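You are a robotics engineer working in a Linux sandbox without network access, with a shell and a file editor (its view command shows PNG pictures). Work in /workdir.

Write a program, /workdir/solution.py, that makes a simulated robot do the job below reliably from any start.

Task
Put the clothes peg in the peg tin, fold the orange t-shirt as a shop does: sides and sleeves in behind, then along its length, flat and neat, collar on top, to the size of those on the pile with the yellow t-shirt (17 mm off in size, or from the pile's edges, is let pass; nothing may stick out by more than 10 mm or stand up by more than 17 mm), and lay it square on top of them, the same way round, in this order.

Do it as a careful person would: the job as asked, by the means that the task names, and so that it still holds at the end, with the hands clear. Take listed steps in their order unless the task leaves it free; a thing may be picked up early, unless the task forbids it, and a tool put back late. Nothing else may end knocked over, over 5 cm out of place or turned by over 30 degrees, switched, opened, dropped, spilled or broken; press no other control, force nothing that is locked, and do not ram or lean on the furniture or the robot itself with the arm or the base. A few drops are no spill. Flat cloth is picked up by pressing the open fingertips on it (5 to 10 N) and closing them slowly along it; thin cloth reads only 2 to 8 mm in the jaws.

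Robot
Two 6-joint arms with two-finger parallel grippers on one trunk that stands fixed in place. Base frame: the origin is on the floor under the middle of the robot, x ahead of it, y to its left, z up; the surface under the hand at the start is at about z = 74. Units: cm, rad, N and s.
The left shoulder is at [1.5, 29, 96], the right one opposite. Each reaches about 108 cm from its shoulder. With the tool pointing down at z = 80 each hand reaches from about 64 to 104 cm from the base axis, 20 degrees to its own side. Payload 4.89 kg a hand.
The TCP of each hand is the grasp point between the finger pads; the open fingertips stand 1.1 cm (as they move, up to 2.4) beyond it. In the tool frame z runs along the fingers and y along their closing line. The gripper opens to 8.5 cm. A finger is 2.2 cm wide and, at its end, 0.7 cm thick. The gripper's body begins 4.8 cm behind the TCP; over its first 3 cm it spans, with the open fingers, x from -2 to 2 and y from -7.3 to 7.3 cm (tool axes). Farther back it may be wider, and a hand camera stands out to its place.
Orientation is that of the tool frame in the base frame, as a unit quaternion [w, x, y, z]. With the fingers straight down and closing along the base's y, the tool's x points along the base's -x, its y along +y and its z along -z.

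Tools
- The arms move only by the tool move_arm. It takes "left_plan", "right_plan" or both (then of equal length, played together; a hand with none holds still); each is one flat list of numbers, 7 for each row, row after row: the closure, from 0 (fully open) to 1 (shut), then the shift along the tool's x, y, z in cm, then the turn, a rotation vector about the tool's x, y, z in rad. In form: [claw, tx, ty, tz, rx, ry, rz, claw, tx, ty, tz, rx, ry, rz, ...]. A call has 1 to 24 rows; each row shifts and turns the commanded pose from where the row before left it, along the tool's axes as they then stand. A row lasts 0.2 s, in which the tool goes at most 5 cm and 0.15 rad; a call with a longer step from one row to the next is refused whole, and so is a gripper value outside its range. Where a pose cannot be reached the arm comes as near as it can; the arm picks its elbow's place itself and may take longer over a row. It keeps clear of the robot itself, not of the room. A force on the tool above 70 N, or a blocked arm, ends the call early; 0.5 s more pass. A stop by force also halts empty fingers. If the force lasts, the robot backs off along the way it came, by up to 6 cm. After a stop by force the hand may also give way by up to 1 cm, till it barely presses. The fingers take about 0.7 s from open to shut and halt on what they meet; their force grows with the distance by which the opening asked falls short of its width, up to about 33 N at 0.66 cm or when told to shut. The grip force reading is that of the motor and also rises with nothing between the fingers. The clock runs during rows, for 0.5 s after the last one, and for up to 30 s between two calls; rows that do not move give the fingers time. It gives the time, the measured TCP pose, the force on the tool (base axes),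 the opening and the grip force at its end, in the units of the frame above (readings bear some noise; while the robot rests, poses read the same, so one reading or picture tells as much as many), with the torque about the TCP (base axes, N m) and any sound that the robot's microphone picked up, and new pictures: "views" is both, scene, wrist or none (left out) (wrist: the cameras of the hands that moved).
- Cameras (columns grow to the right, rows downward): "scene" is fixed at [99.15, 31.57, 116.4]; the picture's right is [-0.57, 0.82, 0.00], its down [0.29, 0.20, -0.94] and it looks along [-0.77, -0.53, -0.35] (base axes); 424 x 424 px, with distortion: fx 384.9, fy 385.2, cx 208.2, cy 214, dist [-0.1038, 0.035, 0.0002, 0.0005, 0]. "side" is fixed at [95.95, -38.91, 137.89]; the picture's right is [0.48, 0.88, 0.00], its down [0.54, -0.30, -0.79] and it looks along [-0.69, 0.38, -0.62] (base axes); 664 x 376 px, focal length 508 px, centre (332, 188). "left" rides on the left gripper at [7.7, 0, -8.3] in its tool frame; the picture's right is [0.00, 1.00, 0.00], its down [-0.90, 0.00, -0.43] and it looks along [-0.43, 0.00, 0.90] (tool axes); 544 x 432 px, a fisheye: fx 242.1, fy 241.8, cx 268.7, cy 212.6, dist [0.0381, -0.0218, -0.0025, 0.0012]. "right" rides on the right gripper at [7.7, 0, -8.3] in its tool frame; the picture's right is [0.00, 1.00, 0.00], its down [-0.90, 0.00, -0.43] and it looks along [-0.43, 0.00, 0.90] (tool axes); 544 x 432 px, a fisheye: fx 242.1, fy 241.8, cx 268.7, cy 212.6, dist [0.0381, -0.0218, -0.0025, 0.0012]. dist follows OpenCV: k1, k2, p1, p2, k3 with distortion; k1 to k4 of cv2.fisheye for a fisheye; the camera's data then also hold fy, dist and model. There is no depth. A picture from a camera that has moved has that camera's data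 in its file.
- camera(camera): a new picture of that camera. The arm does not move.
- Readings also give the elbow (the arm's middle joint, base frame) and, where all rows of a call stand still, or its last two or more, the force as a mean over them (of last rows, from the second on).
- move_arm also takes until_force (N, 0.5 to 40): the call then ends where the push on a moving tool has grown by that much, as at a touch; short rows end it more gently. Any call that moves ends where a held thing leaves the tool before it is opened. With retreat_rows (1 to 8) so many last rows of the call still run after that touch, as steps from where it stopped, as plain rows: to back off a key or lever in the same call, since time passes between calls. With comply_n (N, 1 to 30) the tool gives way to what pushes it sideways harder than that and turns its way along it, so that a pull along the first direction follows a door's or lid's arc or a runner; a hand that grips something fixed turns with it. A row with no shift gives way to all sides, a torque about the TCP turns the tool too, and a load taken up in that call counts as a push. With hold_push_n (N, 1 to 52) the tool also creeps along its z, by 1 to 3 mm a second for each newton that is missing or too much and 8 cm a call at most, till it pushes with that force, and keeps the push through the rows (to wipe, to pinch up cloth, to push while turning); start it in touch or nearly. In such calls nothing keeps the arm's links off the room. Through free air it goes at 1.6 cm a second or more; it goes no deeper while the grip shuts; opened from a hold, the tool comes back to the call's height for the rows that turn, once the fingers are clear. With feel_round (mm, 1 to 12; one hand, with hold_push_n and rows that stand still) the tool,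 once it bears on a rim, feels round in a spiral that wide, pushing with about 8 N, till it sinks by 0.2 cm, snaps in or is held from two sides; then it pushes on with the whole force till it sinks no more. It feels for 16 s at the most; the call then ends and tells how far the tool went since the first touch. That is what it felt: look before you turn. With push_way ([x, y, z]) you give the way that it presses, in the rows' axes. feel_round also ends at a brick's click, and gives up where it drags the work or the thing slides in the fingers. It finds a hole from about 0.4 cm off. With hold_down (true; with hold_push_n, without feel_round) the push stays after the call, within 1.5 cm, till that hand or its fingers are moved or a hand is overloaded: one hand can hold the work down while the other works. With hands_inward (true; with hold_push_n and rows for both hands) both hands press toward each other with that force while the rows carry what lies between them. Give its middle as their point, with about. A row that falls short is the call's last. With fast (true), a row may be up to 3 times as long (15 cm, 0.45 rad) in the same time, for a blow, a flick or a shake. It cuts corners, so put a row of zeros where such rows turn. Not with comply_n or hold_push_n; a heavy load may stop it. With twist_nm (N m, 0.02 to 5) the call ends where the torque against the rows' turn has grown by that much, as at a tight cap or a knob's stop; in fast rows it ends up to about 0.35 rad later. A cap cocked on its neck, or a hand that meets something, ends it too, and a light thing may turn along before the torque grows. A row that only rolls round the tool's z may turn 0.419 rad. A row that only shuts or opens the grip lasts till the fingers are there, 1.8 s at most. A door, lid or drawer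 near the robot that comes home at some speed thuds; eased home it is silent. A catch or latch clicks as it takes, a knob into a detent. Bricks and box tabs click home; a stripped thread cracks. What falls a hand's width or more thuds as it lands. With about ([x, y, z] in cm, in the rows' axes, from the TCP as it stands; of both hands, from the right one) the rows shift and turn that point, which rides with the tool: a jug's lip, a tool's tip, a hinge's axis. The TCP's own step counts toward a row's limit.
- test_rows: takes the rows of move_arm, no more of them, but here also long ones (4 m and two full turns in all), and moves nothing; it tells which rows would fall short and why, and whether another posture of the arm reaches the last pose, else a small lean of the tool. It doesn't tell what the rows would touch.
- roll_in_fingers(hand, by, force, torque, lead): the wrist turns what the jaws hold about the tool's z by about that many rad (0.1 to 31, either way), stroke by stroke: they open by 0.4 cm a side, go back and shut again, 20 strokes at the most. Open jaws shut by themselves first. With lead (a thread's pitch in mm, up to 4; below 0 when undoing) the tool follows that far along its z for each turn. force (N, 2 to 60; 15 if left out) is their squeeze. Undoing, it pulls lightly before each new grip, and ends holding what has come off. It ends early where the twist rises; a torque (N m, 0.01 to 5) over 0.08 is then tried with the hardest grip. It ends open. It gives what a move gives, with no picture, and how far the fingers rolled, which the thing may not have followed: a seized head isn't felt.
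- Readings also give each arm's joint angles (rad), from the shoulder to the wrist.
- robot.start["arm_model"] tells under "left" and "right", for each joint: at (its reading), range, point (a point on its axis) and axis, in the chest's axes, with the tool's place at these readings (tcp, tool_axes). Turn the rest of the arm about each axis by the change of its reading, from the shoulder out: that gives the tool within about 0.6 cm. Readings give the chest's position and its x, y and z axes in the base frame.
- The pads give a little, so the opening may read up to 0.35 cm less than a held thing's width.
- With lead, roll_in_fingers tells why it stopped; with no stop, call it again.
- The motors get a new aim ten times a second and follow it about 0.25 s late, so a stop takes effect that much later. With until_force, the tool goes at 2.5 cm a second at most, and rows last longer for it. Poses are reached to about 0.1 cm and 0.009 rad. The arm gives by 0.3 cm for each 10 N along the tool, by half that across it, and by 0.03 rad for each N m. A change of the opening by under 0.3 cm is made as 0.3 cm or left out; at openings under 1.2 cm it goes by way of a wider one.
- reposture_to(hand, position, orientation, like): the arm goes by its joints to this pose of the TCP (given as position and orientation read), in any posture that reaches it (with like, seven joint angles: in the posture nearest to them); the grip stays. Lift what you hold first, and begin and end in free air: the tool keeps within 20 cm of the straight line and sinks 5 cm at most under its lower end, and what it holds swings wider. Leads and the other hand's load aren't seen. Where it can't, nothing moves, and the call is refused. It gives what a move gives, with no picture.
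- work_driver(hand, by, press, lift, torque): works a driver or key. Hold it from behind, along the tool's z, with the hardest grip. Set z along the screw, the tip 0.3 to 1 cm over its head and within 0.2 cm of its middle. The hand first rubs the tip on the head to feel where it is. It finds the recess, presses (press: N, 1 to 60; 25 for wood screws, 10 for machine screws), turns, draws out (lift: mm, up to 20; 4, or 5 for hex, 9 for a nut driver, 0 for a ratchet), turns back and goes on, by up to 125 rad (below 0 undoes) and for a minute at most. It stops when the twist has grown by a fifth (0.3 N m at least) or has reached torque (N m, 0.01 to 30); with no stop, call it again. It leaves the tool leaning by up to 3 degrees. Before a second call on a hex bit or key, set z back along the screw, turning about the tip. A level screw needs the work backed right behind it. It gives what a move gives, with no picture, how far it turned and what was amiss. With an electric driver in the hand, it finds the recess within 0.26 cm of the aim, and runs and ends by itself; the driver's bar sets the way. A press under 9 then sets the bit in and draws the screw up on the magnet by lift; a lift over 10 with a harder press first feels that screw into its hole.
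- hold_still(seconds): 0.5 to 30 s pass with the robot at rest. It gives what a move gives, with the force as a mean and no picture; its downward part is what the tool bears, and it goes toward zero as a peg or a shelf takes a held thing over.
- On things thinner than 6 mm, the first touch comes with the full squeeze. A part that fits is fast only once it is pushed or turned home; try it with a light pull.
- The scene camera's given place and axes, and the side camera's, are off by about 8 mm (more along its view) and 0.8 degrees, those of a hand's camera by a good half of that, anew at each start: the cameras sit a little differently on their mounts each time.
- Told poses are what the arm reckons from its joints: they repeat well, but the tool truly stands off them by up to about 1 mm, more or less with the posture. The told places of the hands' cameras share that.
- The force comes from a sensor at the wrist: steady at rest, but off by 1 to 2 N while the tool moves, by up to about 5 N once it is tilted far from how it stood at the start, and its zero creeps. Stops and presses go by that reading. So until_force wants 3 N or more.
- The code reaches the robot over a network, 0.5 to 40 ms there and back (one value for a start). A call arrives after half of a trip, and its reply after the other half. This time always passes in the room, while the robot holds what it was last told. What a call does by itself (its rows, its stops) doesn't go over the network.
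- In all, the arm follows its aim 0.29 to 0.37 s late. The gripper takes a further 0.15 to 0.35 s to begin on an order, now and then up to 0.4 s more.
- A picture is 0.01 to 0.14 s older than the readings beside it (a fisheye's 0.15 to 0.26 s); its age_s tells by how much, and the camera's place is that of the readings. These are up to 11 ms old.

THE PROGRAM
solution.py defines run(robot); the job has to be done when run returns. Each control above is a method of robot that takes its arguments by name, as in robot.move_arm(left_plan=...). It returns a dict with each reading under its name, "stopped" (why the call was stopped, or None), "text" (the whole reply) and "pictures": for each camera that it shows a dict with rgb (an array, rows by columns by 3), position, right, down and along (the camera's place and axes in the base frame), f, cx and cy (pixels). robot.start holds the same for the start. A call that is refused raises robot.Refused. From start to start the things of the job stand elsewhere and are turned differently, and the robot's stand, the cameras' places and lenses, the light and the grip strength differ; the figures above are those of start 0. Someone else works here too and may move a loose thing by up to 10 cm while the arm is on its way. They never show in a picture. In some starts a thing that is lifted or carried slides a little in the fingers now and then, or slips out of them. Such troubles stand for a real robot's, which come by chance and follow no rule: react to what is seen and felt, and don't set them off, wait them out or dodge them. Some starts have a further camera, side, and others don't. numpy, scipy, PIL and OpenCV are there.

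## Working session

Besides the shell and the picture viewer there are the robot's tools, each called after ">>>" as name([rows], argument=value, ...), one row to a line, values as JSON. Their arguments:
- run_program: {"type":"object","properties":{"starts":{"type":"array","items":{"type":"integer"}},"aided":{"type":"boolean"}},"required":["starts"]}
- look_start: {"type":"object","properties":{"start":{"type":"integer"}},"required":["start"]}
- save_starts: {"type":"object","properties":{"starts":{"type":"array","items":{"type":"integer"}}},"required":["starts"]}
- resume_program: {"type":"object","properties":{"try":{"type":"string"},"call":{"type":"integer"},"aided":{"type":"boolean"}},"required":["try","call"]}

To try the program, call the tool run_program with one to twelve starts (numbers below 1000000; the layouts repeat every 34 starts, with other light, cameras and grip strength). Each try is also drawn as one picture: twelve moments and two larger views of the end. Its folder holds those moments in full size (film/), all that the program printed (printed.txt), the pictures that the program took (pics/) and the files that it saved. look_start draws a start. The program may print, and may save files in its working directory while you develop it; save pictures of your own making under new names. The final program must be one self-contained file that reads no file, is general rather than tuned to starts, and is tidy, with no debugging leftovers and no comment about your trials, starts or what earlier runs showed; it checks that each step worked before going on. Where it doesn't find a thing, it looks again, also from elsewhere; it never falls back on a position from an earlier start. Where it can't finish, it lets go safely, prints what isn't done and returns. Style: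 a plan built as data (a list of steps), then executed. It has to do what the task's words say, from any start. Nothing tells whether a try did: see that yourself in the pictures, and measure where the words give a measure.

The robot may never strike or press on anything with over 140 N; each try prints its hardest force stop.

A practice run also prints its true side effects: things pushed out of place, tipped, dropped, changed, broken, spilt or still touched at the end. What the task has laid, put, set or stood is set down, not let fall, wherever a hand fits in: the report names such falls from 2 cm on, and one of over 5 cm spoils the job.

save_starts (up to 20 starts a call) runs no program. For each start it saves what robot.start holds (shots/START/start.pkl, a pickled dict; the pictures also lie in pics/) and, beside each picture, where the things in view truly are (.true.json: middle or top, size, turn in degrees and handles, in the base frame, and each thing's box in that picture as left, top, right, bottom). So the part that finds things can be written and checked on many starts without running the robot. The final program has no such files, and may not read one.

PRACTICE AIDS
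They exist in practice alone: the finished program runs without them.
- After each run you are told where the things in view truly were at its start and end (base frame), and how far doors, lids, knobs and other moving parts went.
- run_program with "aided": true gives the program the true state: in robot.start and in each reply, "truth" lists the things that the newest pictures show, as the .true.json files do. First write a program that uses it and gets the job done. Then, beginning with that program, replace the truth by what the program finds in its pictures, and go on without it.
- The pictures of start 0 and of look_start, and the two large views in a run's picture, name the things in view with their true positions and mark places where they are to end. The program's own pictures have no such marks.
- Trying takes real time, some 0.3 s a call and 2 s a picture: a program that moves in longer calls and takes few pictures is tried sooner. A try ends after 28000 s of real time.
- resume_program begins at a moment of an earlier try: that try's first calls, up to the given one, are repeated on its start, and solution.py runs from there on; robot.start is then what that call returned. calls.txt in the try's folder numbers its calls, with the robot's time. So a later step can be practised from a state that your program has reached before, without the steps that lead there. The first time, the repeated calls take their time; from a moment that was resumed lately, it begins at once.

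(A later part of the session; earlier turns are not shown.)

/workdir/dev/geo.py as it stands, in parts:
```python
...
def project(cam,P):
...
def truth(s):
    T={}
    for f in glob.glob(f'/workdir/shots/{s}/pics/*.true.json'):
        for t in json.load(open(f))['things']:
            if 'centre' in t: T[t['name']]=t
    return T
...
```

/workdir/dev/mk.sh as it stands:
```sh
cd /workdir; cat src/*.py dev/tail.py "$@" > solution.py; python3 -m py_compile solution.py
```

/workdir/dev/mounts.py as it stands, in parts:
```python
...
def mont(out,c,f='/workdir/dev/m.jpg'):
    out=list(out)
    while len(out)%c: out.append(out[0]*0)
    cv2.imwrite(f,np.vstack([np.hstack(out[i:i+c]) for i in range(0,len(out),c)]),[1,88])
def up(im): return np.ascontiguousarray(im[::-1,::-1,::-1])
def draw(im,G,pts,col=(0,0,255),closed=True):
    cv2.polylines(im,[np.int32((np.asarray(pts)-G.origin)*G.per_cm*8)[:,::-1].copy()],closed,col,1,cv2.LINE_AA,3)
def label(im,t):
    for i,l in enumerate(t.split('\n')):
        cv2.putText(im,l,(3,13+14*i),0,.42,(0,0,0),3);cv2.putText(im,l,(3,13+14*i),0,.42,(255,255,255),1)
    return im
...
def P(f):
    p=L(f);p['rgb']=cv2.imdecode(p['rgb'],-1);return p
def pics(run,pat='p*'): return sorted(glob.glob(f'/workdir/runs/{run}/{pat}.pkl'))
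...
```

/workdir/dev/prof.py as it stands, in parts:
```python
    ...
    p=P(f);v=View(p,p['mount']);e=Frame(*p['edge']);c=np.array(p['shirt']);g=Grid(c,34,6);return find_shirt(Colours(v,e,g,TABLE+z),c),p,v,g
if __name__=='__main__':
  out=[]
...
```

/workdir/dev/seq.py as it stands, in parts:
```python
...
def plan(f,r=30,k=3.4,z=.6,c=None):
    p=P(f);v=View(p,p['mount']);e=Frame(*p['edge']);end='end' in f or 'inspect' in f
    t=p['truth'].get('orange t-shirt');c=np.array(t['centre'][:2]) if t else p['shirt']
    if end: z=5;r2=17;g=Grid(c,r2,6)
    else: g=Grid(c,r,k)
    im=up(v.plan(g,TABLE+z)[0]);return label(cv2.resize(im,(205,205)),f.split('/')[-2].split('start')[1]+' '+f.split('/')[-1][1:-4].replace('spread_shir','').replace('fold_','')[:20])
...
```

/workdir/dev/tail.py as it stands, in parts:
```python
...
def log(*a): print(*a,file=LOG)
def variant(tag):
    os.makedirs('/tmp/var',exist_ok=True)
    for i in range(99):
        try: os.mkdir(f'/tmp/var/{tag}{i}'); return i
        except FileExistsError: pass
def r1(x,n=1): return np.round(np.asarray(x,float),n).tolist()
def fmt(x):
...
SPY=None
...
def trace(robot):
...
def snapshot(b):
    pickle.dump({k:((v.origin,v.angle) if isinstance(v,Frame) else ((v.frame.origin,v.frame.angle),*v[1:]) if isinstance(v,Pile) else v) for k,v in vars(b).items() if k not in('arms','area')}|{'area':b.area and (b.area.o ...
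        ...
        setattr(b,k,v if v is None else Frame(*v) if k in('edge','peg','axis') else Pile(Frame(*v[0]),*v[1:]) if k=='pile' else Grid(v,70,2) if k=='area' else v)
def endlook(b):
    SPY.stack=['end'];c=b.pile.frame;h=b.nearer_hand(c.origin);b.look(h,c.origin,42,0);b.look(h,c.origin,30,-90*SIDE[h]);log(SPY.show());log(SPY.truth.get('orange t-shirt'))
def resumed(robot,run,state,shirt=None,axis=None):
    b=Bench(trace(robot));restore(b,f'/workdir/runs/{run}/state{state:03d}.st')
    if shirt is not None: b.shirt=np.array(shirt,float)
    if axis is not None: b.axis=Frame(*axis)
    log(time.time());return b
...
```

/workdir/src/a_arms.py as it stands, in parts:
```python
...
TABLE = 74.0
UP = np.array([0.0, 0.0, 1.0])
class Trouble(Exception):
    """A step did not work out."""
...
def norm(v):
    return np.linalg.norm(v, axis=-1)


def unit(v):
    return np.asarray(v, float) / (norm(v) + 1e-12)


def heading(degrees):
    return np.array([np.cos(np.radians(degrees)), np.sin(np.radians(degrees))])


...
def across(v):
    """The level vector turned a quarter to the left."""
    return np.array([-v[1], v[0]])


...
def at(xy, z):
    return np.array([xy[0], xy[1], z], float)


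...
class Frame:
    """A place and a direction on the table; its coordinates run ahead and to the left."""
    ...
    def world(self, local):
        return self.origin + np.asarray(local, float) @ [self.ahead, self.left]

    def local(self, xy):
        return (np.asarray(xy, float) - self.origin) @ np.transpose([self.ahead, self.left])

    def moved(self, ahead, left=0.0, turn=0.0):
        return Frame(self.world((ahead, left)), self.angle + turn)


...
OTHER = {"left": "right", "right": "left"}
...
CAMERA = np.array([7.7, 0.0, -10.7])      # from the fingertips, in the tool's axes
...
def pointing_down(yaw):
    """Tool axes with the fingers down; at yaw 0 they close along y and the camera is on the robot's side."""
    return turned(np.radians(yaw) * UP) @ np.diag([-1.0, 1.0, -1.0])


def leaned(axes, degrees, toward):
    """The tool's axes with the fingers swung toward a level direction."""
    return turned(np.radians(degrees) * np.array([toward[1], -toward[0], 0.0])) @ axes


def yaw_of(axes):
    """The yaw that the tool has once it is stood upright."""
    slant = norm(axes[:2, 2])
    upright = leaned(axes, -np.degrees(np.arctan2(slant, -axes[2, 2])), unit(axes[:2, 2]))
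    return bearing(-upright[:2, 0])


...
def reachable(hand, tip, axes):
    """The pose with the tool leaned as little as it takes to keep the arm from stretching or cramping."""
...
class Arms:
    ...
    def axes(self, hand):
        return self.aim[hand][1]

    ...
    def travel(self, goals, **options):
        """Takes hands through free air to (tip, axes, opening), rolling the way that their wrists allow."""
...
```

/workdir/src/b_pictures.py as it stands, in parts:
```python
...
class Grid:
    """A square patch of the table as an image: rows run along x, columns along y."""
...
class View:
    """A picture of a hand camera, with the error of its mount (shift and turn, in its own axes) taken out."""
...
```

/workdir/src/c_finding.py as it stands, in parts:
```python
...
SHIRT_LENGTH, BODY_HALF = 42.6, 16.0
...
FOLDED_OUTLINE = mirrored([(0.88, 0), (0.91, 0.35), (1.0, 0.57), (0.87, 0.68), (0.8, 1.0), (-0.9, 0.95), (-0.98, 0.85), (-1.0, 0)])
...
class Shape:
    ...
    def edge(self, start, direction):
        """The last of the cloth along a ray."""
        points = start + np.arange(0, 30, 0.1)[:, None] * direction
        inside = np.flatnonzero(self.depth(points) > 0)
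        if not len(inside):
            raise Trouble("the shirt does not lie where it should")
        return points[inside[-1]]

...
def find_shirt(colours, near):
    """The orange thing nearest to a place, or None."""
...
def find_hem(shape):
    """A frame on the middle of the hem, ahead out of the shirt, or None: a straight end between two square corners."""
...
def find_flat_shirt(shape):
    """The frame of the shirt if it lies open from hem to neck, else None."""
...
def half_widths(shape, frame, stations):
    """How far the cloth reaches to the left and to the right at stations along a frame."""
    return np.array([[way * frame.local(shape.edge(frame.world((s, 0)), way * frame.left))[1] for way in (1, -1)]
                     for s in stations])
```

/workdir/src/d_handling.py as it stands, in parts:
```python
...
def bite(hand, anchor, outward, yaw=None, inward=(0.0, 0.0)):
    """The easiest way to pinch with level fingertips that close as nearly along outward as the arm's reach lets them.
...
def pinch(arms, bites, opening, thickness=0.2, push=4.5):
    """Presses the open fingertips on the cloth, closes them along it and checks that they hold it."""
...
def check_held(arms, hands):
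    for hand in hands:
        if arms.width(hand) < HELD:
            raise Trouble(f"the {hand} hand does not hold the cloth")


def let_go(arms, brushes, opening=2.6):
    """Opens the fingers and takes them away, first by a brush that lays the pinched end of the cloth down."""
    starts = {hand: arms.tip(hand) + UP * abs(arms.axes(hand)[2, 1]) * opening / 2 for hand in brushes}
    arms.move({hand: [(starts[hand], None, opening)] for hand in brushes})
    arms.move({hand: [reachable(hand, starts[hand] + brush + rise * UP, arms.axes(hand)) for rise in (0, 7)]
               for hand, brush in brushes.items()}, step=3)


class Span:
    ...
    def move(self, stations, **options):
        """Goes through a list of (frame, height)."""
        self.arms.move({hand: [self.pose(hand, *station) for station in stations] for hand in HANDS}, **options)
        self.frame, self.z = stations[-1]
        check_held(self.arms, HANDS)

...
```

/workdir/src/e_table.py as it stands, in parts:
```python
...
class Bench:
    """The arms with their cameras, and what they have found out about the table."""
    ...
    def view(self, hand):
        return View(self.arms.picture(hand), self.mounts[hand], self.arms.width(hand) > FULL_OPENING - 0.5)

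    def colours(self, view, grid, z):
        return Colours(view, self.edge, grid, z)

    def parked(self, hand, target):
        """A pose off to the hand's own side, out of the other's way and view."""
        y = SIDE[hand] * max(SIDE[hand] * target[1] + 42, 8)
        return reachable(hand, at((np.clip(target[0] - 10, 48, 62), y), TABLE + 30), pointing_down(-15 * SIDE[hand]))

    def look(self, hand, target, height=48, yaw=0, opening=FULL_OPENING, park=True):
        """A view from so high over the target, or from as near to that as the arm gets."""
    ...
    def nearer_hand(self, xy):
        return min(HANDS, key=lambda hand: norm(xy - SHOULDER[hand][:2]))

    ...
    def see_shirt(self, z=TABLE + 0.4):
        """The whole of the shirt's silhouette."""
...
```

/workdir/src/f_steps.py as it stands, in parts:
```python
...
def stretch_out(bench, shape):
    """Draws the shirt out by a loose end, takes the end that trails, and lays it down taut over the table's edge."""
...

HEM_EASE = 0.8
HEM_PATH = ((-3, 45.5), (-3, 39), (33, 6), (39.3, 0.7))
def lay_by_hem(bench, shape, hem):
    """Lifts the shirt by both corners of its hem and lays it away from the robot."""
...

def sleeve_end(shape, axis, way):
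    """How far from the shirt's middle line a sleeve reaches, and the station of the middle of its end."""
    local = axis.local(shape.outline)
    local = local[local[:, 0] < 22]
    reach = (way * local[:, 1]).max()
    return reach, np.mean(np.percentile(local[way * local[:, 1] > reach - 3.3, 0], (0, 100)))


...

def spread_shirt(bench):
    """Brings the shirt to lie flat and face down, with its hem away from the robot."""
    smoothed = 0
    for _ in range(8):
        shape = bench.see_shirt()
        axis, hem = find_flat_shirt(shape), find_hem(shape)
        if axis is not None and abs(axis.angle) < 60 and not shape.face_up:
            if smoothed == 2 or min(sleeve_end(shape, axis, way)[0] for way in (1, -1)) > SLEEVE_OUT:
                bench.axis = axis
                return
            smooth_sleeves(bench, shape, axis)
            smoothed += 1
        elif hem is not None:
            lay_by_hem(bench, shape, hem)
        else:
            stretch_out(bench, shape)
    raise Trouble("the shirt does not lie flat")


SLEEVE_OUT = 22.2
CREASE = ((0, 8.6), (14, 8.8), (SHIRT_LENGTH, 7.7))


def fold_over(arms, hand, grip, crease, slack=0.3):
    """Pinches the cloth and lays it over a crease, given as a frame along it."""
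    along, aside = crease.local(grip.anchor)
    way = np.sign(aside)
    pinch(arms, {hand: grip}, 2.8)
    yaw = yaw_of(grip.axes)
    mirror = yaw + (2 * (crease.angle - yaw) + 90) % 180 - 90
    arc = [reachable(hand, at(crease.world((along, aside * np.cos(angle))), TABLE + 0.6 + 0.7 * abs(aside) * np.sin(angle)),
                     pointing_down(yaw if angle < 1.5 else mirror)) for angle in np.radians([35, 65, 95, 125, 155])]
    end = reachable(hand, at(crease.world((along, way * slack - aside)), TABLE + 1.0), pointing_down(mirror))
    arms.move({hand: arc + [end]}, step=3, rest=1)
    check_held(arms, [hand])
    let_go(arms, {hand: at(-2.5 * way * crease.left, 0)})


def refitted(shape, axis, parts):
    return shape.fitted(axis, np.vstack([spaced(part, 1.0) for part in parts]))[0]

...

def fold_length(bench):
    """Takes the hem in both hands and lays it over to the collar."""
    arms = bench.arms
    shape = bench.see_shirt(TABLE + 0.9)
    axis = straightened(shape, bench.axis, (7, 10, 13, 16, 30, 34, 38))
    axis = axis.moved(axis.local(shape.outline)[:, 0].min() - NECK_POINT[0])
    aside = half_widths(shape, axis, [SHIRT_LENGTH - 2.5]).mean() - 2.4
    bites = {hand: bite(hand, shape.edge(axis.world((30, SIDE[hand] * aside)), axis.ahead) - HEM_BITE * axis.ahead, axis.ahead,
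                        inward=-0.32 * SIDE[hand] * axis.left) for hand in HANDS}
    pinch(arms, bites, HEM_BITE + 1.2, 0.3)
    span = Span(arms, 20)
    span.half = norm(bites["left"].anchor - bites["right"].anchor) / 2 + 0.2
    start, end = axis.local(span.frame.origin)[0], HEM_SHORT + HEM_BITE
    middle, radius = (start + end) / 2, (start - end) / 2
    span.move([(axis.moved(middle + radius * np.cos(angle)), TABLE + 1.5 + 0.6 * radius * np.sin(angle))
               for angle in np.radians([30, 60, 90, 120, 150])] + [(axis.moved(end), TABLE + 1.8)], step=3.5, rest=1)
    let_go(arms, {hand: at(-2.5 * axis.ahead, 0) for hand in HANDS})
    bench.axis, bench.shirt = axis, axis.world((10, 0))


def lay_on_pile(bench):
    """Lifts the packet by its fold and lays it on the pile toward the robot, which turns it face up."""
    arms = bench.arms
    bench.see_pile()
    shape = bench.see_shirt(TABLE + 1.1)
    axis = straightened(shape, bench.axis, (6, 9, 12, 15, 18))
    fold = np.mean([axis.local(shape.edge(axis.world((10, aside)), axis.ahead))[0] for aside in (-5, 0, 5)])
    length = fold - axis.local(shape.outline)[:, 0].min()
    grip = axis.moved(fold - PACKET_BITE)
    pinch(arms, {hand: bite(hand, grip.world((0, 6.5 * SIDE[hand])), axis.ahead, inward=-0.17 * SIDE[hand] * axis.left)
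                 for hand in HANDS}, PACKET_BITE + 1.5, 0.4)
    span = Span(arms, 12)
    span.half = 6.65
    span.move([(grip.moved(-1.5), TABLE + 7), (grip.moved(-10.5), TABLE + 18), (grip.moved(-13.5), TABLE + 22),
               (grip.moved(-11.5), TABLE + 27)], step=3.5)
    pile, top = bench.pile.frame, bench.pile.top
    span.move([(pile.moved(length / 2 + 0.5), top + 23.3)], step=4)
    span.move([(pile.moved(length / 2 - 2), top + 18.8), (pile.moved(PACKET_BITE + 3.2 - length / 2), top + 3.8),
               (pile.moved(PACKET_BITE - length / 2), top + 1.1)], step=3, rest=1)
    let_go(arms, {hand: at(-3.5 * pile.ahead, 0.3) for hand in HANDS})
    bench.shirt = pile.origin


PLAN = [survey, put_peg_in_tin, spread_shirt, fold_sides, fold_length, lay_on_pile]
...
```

View /workdir/dev/m.jpg

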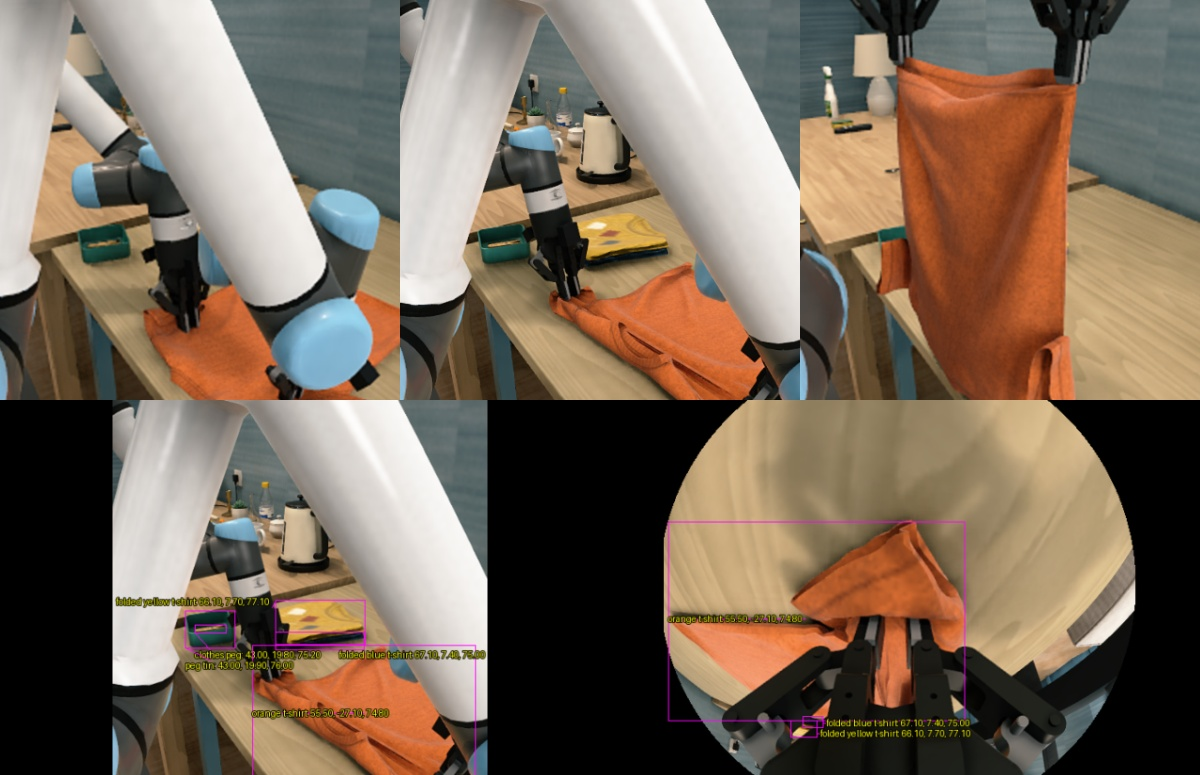

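```bash
cd /workdir; grep -h sleeve_end runs/018_start73/log.txt | tail -6 | tr '\n' ' '; grep -h sleeve_end runs/018_start69/log.txt | tail -4| tr '\n' ' '; cat > dev/x3.py <<'EOF'
def fold_to(arms,hand,grip,target,axis,H,z,brush):
    pinch(arms,{hand:grip},2.8)
    yaw=yaw_of(grip.axes);mirror=yaw+(2*(axis.angle-yaw)+90)%180-90
    m,r=(grip.anchor+target)/2,(grip.anchor-target)/2
    arc=[reachable(hand,at(m+r*np.cos(a),TABLE+.6+(z-.6)*a/np.pi+H*norm(r)*np.sin(a)),pointing_down(yaw if a<1.5 else mirror)) for a in np.radians([30,60,90,120,150,180])]
    arms.move({hand:arc},step=3,rest=1);check_held(arms,[hand])
    let_go(arms,{hand:at(-brush*unit(r),.3)})
def profile(b,z=.9):
    s=b.see_shirt(TABLE+z);H=half_widths(s,b.axis,[2,5,8,12,16,20,24,28,32,36,40]);print('L',*r1(H[:,0]),'\nR',*r1(H[:,1]),'\nW',*r1(H.sum(1)),'top',SPY.truth['orange t-shirt']['top_z']);return s
def sides(b,V):
    arms=b.arms;axis=b.axis
    def handiest(p):
        h=b.nearer_hand(p);arms.travel({OTHER[h]:b.parked(OTHER[h],axis.world((20,0)))});return h
    s=b.see_shirt();before={w:sleeve_end(s,axis,w) for w in(1,-1)}
    for w in(1,-1):
        p=s.edge(axis.world((V['S1'],0)),w*axis.left)-2*w*axis.left;h=handiest(p);al,a=axis.local(p)
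        fold_to(arms,h,bite(h,p,w*axis.left,axis.angle),axis.world((al+V['A1'],2*w*V['C1']-a)),axis,V['H'],1.1,1.5)
    for w in(1,-1):
        s=b.see_shirt();reach,st=sleeve_end(s,axis,w);loc=axis.local(s.outline);low=loc[(w*loc[:,1]>reach-4.5)&(loc[:,0]<25),0].max()
        ends=[s.edge(axis.world((low-V['S2']+d,0)),w*axis.left) for d in(-1.2,0,1.2)];slope=np.clip(w*(ends[0]-ends[2])@axis.left/2.4,-.2,.4);out=unit(w*axis.left+slope*axis.ahead)
        p=ends[1]-2*out;h=handiest(p);al,a=axis.local(p);log('moved',r1(np.subtract((reach,st),before[w])),'at',r1((al,a)))
        fold_to(arms,h,bite(h,p,out,axis.angle),axis.world((al-V['A2'],2*w*V['C2']-a)),axis,V['H'],1.2 if w>0 else 1.9,1.5)
    profile(b)
VAR=[dict(S1=36,A1=0,C1=7.7,H=.8,S2=2.8,A2=3,C2=7.5),dict(S1=40,A1=.3,C1=7.8,H=.9,S2=2.8,A2=3,C2=7.5)]
@guarded
def run(robot):
    k=variant('x3_');V=VAR[k%len(VAR)];log('variant',k,V)
    b=resumed(robot,'018_start73',32,(57,-26),((36.3,-29),9.4));sides(b,V)
EOF
sh dev/mk.sh dev/x3.py
cat > dev/strip.py <<'EOF'
exec(open('/workdir/dev/mounts.py').read())
out=[];n=int(sys.argv[1])
for run in sys.argv[2:]:
    for f in pics(run+'*')[-n:]:
        p=P(f);v=View(p,p['mount']);ax=Frame(*p['axis'])
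        G=Grid((20,0),26,7);G.places=ax.world(G.places);out.append(label(up(v.plan(G,TABLE+.8)[0])[:,30:-30].copy(),run[:3]+f[-14:-4]))
mont(out,min(len(out),n if n>3 else 2*n if n>1 else 5))
EOF
```

```text
   sleeve_end -> (21.35 9.29)    sleeve_end -> (23.84 9.71)      sleeve_end -> (21.35 9.29)      sleeve_end -> (23.84 9.71)    sleeve_end -> (19.39 10.81)    sleeve_end -> (20.62 13.00)      sleeve_end -> (21.40 10.02)      sleeve_end -> (24.45 11.61)    sleeve_end -> (20.99 10.95)    sleeve_end -> (20.92 12.89) 
```

>>> resume_program(try="018_start73", call=77, aided=true)

```text
start 73: the program ran to its end; ended at 215 s after 42 calls; force stops 0; side effects: none; picture: runs/021_start73/film.png
truly, at the start (base frame, cm): clothes peg middle [40.6, 0.7, 74.8], turned 12.0 degrees; peg tin top [43.0, 19.9, 74.4], turned -14.0 degrees; orange t-shirt middle [59.1, -20.9, 77.2], its own corners (two of the hem, then the upper outer ends) [[51.2, -21.1, 74.1], [58.5, -20.5, 74.1], [63.9, -30.8, 74.1], [53.8, -13.1, 74.1]], the middle of its top edge [67.5, -23.3, 74.5], 20% lying open; folded yellow t-shirt middle [66.1, 7.7, 77.1], turned -100.0 degrees; peg tin middle [43.0, 19.9, 76.0], turned -14.0 degrees; folded blue t-shirt middle [67.1, 7.4, 75.0], turned -102.0 degrees; miniature television middle [68.5, -56.0, 76.7], turned -86.0 degrees; miniature window shade middle [76.3, -54.0, 75.4], turned -88.0 degrees; miniature fireplace middle [84.2, -54.0, 81.5], turned -84.0 degrees; mug middle [65.0, 43.0, 80.7], turned -70.0 degrees; miniature canvas middle [68.5, -65.5, 75.3], turned -90.0 degrees; kettle switch middle [79.3, 42.3, 79.8], turned to 0.0 degrees (shut 0.0, open 14.0); miniature cabinet middle [76.5, -68.0, 76.8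], turned -86.0 degrees
truly, at the end (base frame, cm): clothes peg middle [43.0, 19.8, 75.2], turned -14.0 degrees; peg tin top [43.0, 19.9, 74.4], turned -14.0 degrees; orange t-shirt middle [56.2, -25.5, 74.9], its own corners (two of the hem, then the upper outer ends) [[78.1, -21.7, 75.8], [77.7, -22.5, 76.7], [47.4, -22.6, 75.9], [45.4, -29.2, 74.5]], the middle of its top edge [36.6, -29.4, 74.2], 48% lying open; peg tin middle [43.0, 19.9, 76.0], turned -14.0 degrees; folded yellow t-shirt middle [66.1, 7.7, 77.1], turned -100.0 degrees; folded blue t-shirt middle [67.1, 7.4, 75.0], turned -102.0 degrees; mug middle [65.0, 43.0, 80.7], turned -70.0 degrees
truly, parts that move: kettle switch turns from 0 (shut) to 14 (open) degrees: 0 at the start, 0 to 0 on the way, 0 at the end
L 8.2 8.7 9.2 8.7 8.3 8.0 8.4 8.3 8.2 8.2 8.3 
R 8.6 8.5 8.0 7.8 7.9 8.2 8.2 8.2 7.9 7.5 7.2 
W 16.8 17.2 17.2 16.5 16.2 16.2 16.6 16.5 16.1 15.7 15.5 top 77.9
```

>>> resume_program(try="018_start73", call=77, aided=true)

```text
start 73: the program ran to its end; ended at 217 s after 43 calls; force stops 0; side effects: none; picture: runs/022_start73/film.png
truly, at the start (base frame, cm): clothes peg middle [40.6, 0.7, 74.8], turned 12.0 degrees; peg tin top [43.0, 19.9, 74.4], turned -14.0 degrees; orange t-shirt middle [59.1, -20.9, 77.2], its own corners (two of the hem, then the upper outer ends) [[51.2, -21.1, 74.1], [58.5, -20.5, 74.1], [63.9, -30.8, 74.1], [53.8, -13.1, 74.1]], the middle of its top edge [67.5, -23.3, 74.5], 20% lying open; folded yellow t-shirt middle [66.1, 7.7, 77.1], turned -100.0 degrees; peg tin middle [43.0, 19.9, 76.0], turned -14.0 degrees; folded blue t-shirt middle [67.1, 7.4, 75.0], turned -102.0 degrees; miniature television middle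 [68.5, -56.0, 76.7], turned -86.0 degrees; miniature window shade middle [76.3, -54.0, 75.4], turned -88.0 degrees; miniature fireplace middle [84.2, -54.0, 81.5], turned -84.0 degrees; mug middle [65.0, 43.0, 80.7], turned -70.0 degrees; miniature canvas middle [68.5, -65.5, 75.3], turned -90.0 degrees; kettle switch middle [79.3, 42.3, 79.8], turned to 0.0 degrees (shut 0.0, open 14.0); miniature cabinet middle [76.5, -68.0, 76.8], turned -86.0 degrees
truly, at the end (base frame, cm): clothes peg middle [43.0, 19.8, 75.2], turned -14.0 degrees; peg tin top [43.0, 19.9, 74.4], turned -14.0 degrees; orange t-shirt middle [56.1, -25.9, 74.9], its own corners (two of the hem, then the upper outer ends) [[77.8, -22.2, 75.7], [77.1, -23.4, 76.1], [44.8, -23.5, 76.0], [44.3, -30.1, 74.5]], the middle of its top edge [36.7, -28.8, 74.2], 49% lying open; peg tin middle [43.0, 19.9, 76.0], turned -14.0 degrees; folded yellow t-shirt middle [66.1, 7.7, 77.1], turned -100.0 degrees; folded blue t-shirt middle [67.1, 7.4, 75.0], turned -102.0 degrees; mug middle [65.0, 43.0, 80.7], turned -70.0 degrees
truly, parts that move: kettle switch turns from 0 (shut) to 14 (open) degrees: 0 at the start, 0 to 0 on the way, 0 at the end
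L 8.5 9.3 9.4 8.9 8.5 8.0 8.4 8.3 8.1 7.8 7.8 
R 8.6 8.9 8.5 8.6 8.7 8.9 8.7 8.6 8.5 8.1 8.0 
W 17.1 18.2 17.9 17.5 17.2 16.9 17.1 16.9 16.6 15.9 15.8 top 77.5
```

```bash
cd /workdir; grep -h 'moved\|TXT' runs/02[12]*/log.txt | cut -c1-100; python3 dev/strip.py 4 021 022
```

```text
moved [-0.8, 2.3] at [14.9, 14.5]
TXT 24 stopped in row 8 (right hand): the force on the tool changed by as much as was asked; the com
moved [-4.1, 3.2] at [15.9, -18.1]
TXT 35 stopped in row 8 (right hand): the force on the tool changed by as much as was asked; the com
TXT 14 stopped in row 8 (right hand): the force on the tool changed by as much as was asked; the com
moved [-0.4, 2.2] at [14.8, 14.9]
TXT 25 stopped in row 8 (right hand): the force on the tool changed by as much as was asked; the com
moved [-3.4, 2.1] at [15.2, -18.6]
TXT 36 stopped in row 8 (right hand): the force on the tool changed by as much as was asked; the com
```

View /workdir/dev/m.jpg

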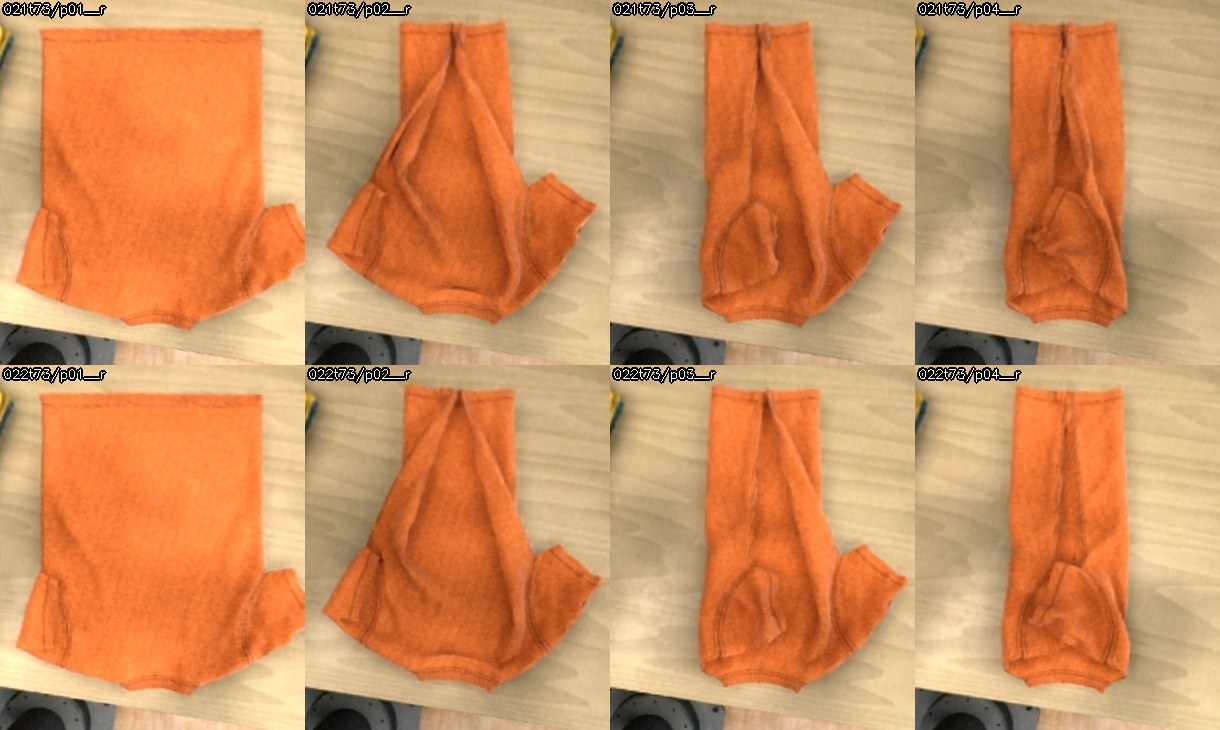

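```bash
cd /workdir; python3 - <<'EOF'
s=open('dev/tail.py').read()
a=s.index('def endlook');b=s.index('def resumed')
s=s[:a]+'''def measure(b,view):
    T=SPY.truth;t=T['folded yellow t-shirt'];F=Frame(t['centre'][:2],t['yaw']+90);s=find_shirt(b.colours(view,Grid(F.origin,22,8),79.2),F.origin);loc=F.local(s.outline)
    H=half_widths(s,F,[-8,-4,0,4,7]);back=[F.local(s.edge(F.world((0,a)),-F.ahead))[0] for a in(6,0,-6)];front=[loc[w*loc[:,1]>0,0].max() for w in(1,-1)]
    o=T['orange t-shirt'];m=f"x {loc[:,0].min():.1f}..{loc[:,0].max():.1f} y {loc[:,1].min():.1f}..{loc[:,1].max():.1f} size {np.ptp(loc[:,0]):.1f}x{np.ptp(loc[:,1]):.1f} top {o['top_z']} mean {o['centre'][2]}"
    print(m);log('MEASURE',m,'| L',r1(H[:,0]),'R',r1(H[:,1]),'back',r1(back),'front',r1(front),'corners',r1(F.local(np.array(o['corners'])[:,:2])),'own',r1(F.local(np.array(o['own_corners'])[:,:2])),'neck',r1(F.local(o['neck'][:2])))
def sidelook(b,c,h,ang,d=26,z=81.5):
    ax=leaned(pointing_down(ang),45,heading(ang));tip=at(c-d*heading(ang),z)-ax@CAMERA
    b.arms.travel({h:(*(tip+12*UP,ax),8.5),OTHER[h]:b.parked(OTHER[h],c)});b.arms.move({h:[(tip,)]},rest=1);b.view(h);b.arms.move({h:[(tip+12*UP,)]})
def endlook(b,side=False):
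    SPY.stack=['end'];c=b.pile.frame;h=b.nearer_hand(c.origin);measure(b,b.look(h,c.origin,40,0))
    if side: sidelook(b,c.origin,'right',90+c.angle)
'''+s[b:]
open('dev/tail.py','w').write(s)
EOF
cat > dev/x4.py <<'EOF'
VAR=[{}]
@guarded
def run(robot):
    k=variant('x4_');V=VAR[k%len(VAR)];log('variant',k,V);globals().update(V)
    b=resumed(robot,'018_start73',32,(57,-26),((36.3,-29),9.4));SPY.stack=['side'];sidelook(b,b.axis.world((14,0)),'left',-81,22,80);SPY.stack=[]
    fold_length(b);snapshot(b);SPY.stack=['side'];sidelook(b,b.axis.world((10,0)),'left',-81,22,80);SPY.stack=[];lay_on_pile(b);endlook(b,True)
EOF
sh dev/mk.sh dev/x4.py; tail -3 runs/022*/calls.txt; head -2 runs/022*/calls.txt
```

```text
118 214.9 s move_arm
119 217.3 s move_arm
120 217.3 s camera
1 0.1 s camera
2 0.2 s camera
```

>>> resume_program(try="022_start73", call=119, aided=true)

```text
start 73: the program ran to its end; ended at 287 s after 36 calls; force stops 0; side effects: none; picture: runs/023_start73/film.png
truly, at the start (base frame, cm): clothes peg middle [40.6, 0.7, 74.8], turned 12.0 degrees; peg tin top [43.0, 19.9, 74.4], turned -14.0 degrees; orange t-shirt middle [59.1, -20.9, 77.2], its own corners (two of the hem, then the upper outer ends) [[51.2, -21.1, 74.1], [58.5, -20.5, 74.1], [63.9, -30.8, 74.1], [53.8, -13.1, 74.1]], the middle of its top edge [67.5, -23.3, 74.5], 20% lying open; folded yellow t-shirt middle [66.1, 7.7, 77.1], turned -100.0 degrees; peg tin middle [43.0, 19.9, 76.0], turned -14.0 degrees; folded blue t-shirt middle [67.1, 7.4, 75.0], turned -102.0 degrees; miniature television middle [68.5, -56.0, 76.7], turned -86.0 degrees; miniature window shade middle [76.3, -54.0, 75.4], turned -88.0 degrees; miniature fireplace middle [84.2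, -54.0, 81.5], turned -84.0 degrees; mug middle [65.0, 43.0, 80.7], turned -70.0 degrees; miniature canvas middle [68.5, -65.5, 75.3], turned -90.0 degrees; kettle switch middle [79.3, 42.3, 79.8], turned to 0.0 degrees (shut 0.0, open 14.0); miniature cabinet middle [76.5, -68.0, 76.8], turned -86.0 degrees
truly, at the end (base frame, cm): clothes peg middle [43.0, 19.8, 75.2], turned -14.0 degrees; peg tin top [43.0, 19.9, 74.4], turned -14.0 degrees; orange t-shirt middle [65.0, 7.7, 79.4], its own corners (two of the hem, then the upper outer ends) [[71.0, 11.7, 78.6], [70.9, 3.7, 78.7], [70.3, 10.1, 79.1], [71.3, 4.4, 80.4]], the middle of its top edge [77.8, 4.8, 78.0], 31% lying open; folded yellow t-shirt middle [66.1, 7.7, 77.1], turned -100.0 degrees; folded blue t-shirt middle [67.1, 7.4, 75.0], turned -102.0 degrees; mug middle [65.0, 43.0, 80.7], turned -70.0 degrees; mug middle [65.0, 59.0, 80.7], turned -120.0 degrees; kettle lid middle [89.0, 47.5, 97.5], turned to -0.0 degrees (shut 0.0, open 82.0); kettle switch middle [79.3, 42.3, 79.8], turned to 0.0 degrees (shut 0.0, open 14.0); teaspoon middle [64.0, 71.0, 76.7], turned 170.0 degrees; peg tin middle [43.0, 19.9, 76.0], turned -14.0 degrees; kettle middle [89.0, 44.7, 87.4], turned -90.0 degrees; kettle base middle [89.0, 47.8, 77.1], turned -90.0 degrees
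truly, parts that move: kettle switch turns from 0 (shut) to 14 (open) degrees: 0 at the start, 0 to 0 on the way, 0 at the end; kettle lid turns from 0 (shut) to 82 (open) degrees: -0 at the start, -0 to -0 on the way, -0 at the end
x -12.7..12.2 y -10.2..10.2 size 24.8x20.4 top 81.4 mean 79.4
```

```bash
cd /workdir; grep -h 'MEAS\|TROU\|Error\|find_pile' runs/023*/log.txt | cut -c1-400; cat > dev/ends.py <<'EOF'
exec(open('/workdir/dev/mounts.py').read())
def tile(f):
    p=P(f);v=View(p,p['mount']);name=f.split('/')[-2][:3]+f.split('/')[-2][9:]+' '+f.split('/')[-1][:-4]
    if v.position[2]<90:
        d=unit(v.axes[:2,2]);g=Grid((0,0),16,10);u,w=np.meshgrid(np.linspace(16,-16,321),np.linspace(86,70,161))
        T=p['truth'];c=np.array(T['orange t-shirt']['centre'][:2]);dist=(c-v.position[:2])@d
        pts=np.dstack([v.position[:2]+dist*d+u[...,None]*across(d),w]);uv=project(dict(p,position=v.position,right=v.axes[:,0],down=v.axes[:,1],along=v.axes[:,2]),pts).astype(np.float32)
        im=cv2.remap(p['rgb'],uv[...,0],uv[...,1],cv2.INTER_CUBIC)[:,:,::-1].copy()
        for z in range(74,85,2): cv2.line(im,(0,(86-z)*10),(12,(86-z)*10),(255,0,0));cv2.putText(im,str(z),(14,(86-z)*10+4),0,.35,(255,0,0))
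        return label(np.vstack([im,np.zeros((160,321,3),np.uint8)]),name)
    G=Grid((0,0),16,10);xy=G.places
    if 'end' in f or 'inspect' in f:
        t=p['truth']['folded yellow t-shirt'];F=Frame(t['centre'][:2],t['yaw']+90);G.places=F.world(xy);im=v.plan(G,79.2)[0].copy();draw(im,G,FOLDED_OUTLINE*(10.95,9),(0,0,255))
    else: G.places=Frame(*p['axis']).world(xy+(10,0));im=v.plan(G,75.1)[0]
    return label(up(im),name)
if __name__=='__main__':
    out=[]
    for run in sys.argv[2:]:
        fs=pics(run+'*');out+=[tile(f) for f in fs if any(w in f.split('/')[-1] for w in('side_','end'))or f==([g for g in fs if 'lay_on' in g]or[0])[-1]]
    mont(out,int(sys.argv[1]))
EOF
python3 dev/ends.py 5 023
```

```text
   find_pile -> P(F([66.2, 7.9],-8.7),[21.5, 18.1, 77.4])
MEASURE x -12.7..12.2 y -10.2..10.2 size 24.8x20.4 top 81.4 mean 79.4 | L [8.2, 8.8, 9.8, 9.0, 9.1] R [8.8, 9.3, 9.8, 10.1, 10.1] back [-12.6, -12.3, -11.9] front [12.2, 12.0] corners [[-11.0, -8.5], [11.3, -9.6], [10.6, 9.0], [-11.9, 7.5]] own [[4.1, 4.8], [5.4, -3.1], [3.7, 3.1], [5.7, -2.3]] neck [12.0, -0.8]
```

View /workdir/dev/m.jpg

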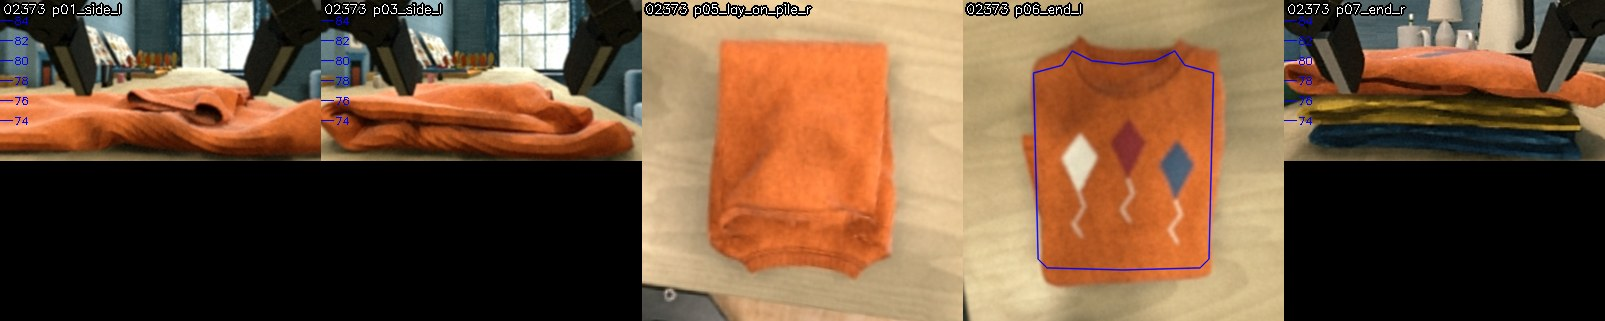

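```bash
cd /workdir; cp -r src /tmp/src_v1; python3 - <<'EOF'
p='src/f_steps.py';s=open(p).read()
a=s.index('def sleeve_end');b=s.index('def fold_length')
s=s[:a]+'''def spread_shirt(bench):
    """Brings the shirt to lie flat and face down, with its hem away from the robot."""
    for _ in range(6):
        shape = bench.see_shirt()
        axis, hem = find_flat_shirt(shape), find_hem(shape)
        if axis is not None and abs(axis.angle) < 60 and not shape.face_up:
            bench.axis = axis
            return
        if hem is not None:
            lay_by_hem(bench, shape, hem)
        else:
            stretch_out(bench, shape)
    raise Trouble("the shirt does not lie flat")


def fold_over(bench, anchor, outward, crease, draw, height):
    """Pinches an edge and lays it over a crease so far beside the shirt's middle line, drawn toward the collar by so much."""
    arms, axis = bench.arms, bench.axis
    hand = bench.nearer_hand(anchor)
    grip = bite(hand, anchor, outward, axis.angle)
    arms.travel({OTHER[hand]: bench.parked(OTHER[hand], axis.world((20, 0)))})
    pinch(arms, {hand: grip}, 2.8)
    along, aside = axis.local(anchor)
    target = axis.world((along - draw, 2 * crease - aside))
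    middle, spoke = (anchor + target) / 2, (anchor - target) / 2
    yaw = yaw_of(grip.axes)
    mirror = yaw + (2 * (axis.angle - yaw) + 90) % 180 - 90
    arms.move({hand: [reachable(hand, at(middle + spoke * np.cos(angle), TABLE + np.interp(angle, (0, np.pi), (0.6, height))
                                         + ARC * norm(spoke) * np.sin(angle)), pointing_down(yaw if angle < 1.5 else mirror))
                      for angle in np.radians([30, 60, 90, 120, 150, 180])]}, step=3, rest=1)
    check_held(arms, [hand])
    let_go(arms, {hand: at(-1.5 * unit(spoke), 0.3)})


ARC, HEM_CREASE, SLEEVE_BITE, SLEEVE_DRAW, SLEEVE_CREASE = 0.9, 7.7, 2.8, 3.0, 7.3


def cuff_end(shape, axis, way):
    """A place to pinch a sleeve, near the armpit's end of its outer edge, and the direction out of the cloth there."""
    local = axis.local(shape.outline) * (1, way)
    local = local[local[:, 0] < 25]
    station = np.clip(local[local[:, 1] > local[:, 1].max() - 4.5, 0].max() - SLEEVE_BITE, 11, 16.5)
    ends = [shape.edge(axis.world((station + shift, 0)), way * axis.left) for shift in (-1.2, 0, 1.2)]
    outward = unit(way * axis.left + np.clip(way * (ends[0] - ends[2]) @ axis.left / 2.4, -0.2, 0.4) * axis.ahead)
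    return ends[1] - 2.0 * outward, outward


def fold_sides(bench):
    """Folds the sides in by the hem's corners, then the sleeves by their cuffs."""
    axis, shape = bench.axis, bench.see_shirt()
    for way in (1, -1):
        outward = way * axis.left
        anchor = shape.edge(axis.world((SHIRT_LENGTH - 3, 0)), outward) - 2.0 * outward
        anchor = shape.edge(anchor - 8 * axis.ahead, axis.ahead) - 2.4 * axis.ahead
        fold_over(bench, anchor, outward, way * HEM_CREASE, -0.3, 1.1)
    for way, height in ((1, 1.2), (-1, 1.9)):
        fold_over(bench, *cuff_end(bench.see_shirt(), axis, way), way * SLEEVE_CREASE, SLEEVE_DRAW, height)


HEM_BITE, HEM_SHORT, PACKET_BITE = 1.5, -1.6, 3.5


'''+s[b:]
s=s.replace("length = fold - axis.local(shape.outline)[:, 0].min()","length = fold - axis.local(shape.outline)[:, 0].min() + 1.3")
s=s.replace("pile.moved(length / 2 + 0.5), top + 23.3","pile.moved(length / 2), top + length - 1.5")
s=s.replace("(pile.moved(length / 2 - 2), top + 18.8), (pile.moved(PACKET_BITE + 3.2 - length / 2), top + 3.8),\n               (pile.moved(PACKET_BITE - length / 2), top + 1.1)","(pile.moved(length / 2 - 2.5), top + length - 6), (pile.moved(7.5 - length / 2), top + 3.8),\n               (pile.moved(4.3 - length / 2), top + 1.1)")
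s=s.replace("HEM_EASE = 0.8","HEM_EASE = 0.9")
open(p,'w').write(s)
EOF
cat > dev/x5.py <<'EOF'
@guarded
def run(robot):
    b=Bench(trace(robot))
    for s in PLAN[:2]: globals()[s.__name__](b);snapshot(b)
    print('edge',fmt(b.edge),fmt(b.pile))
EOF
sh dev/mk.sh dev/x5.py
```

```text
(no output)
```

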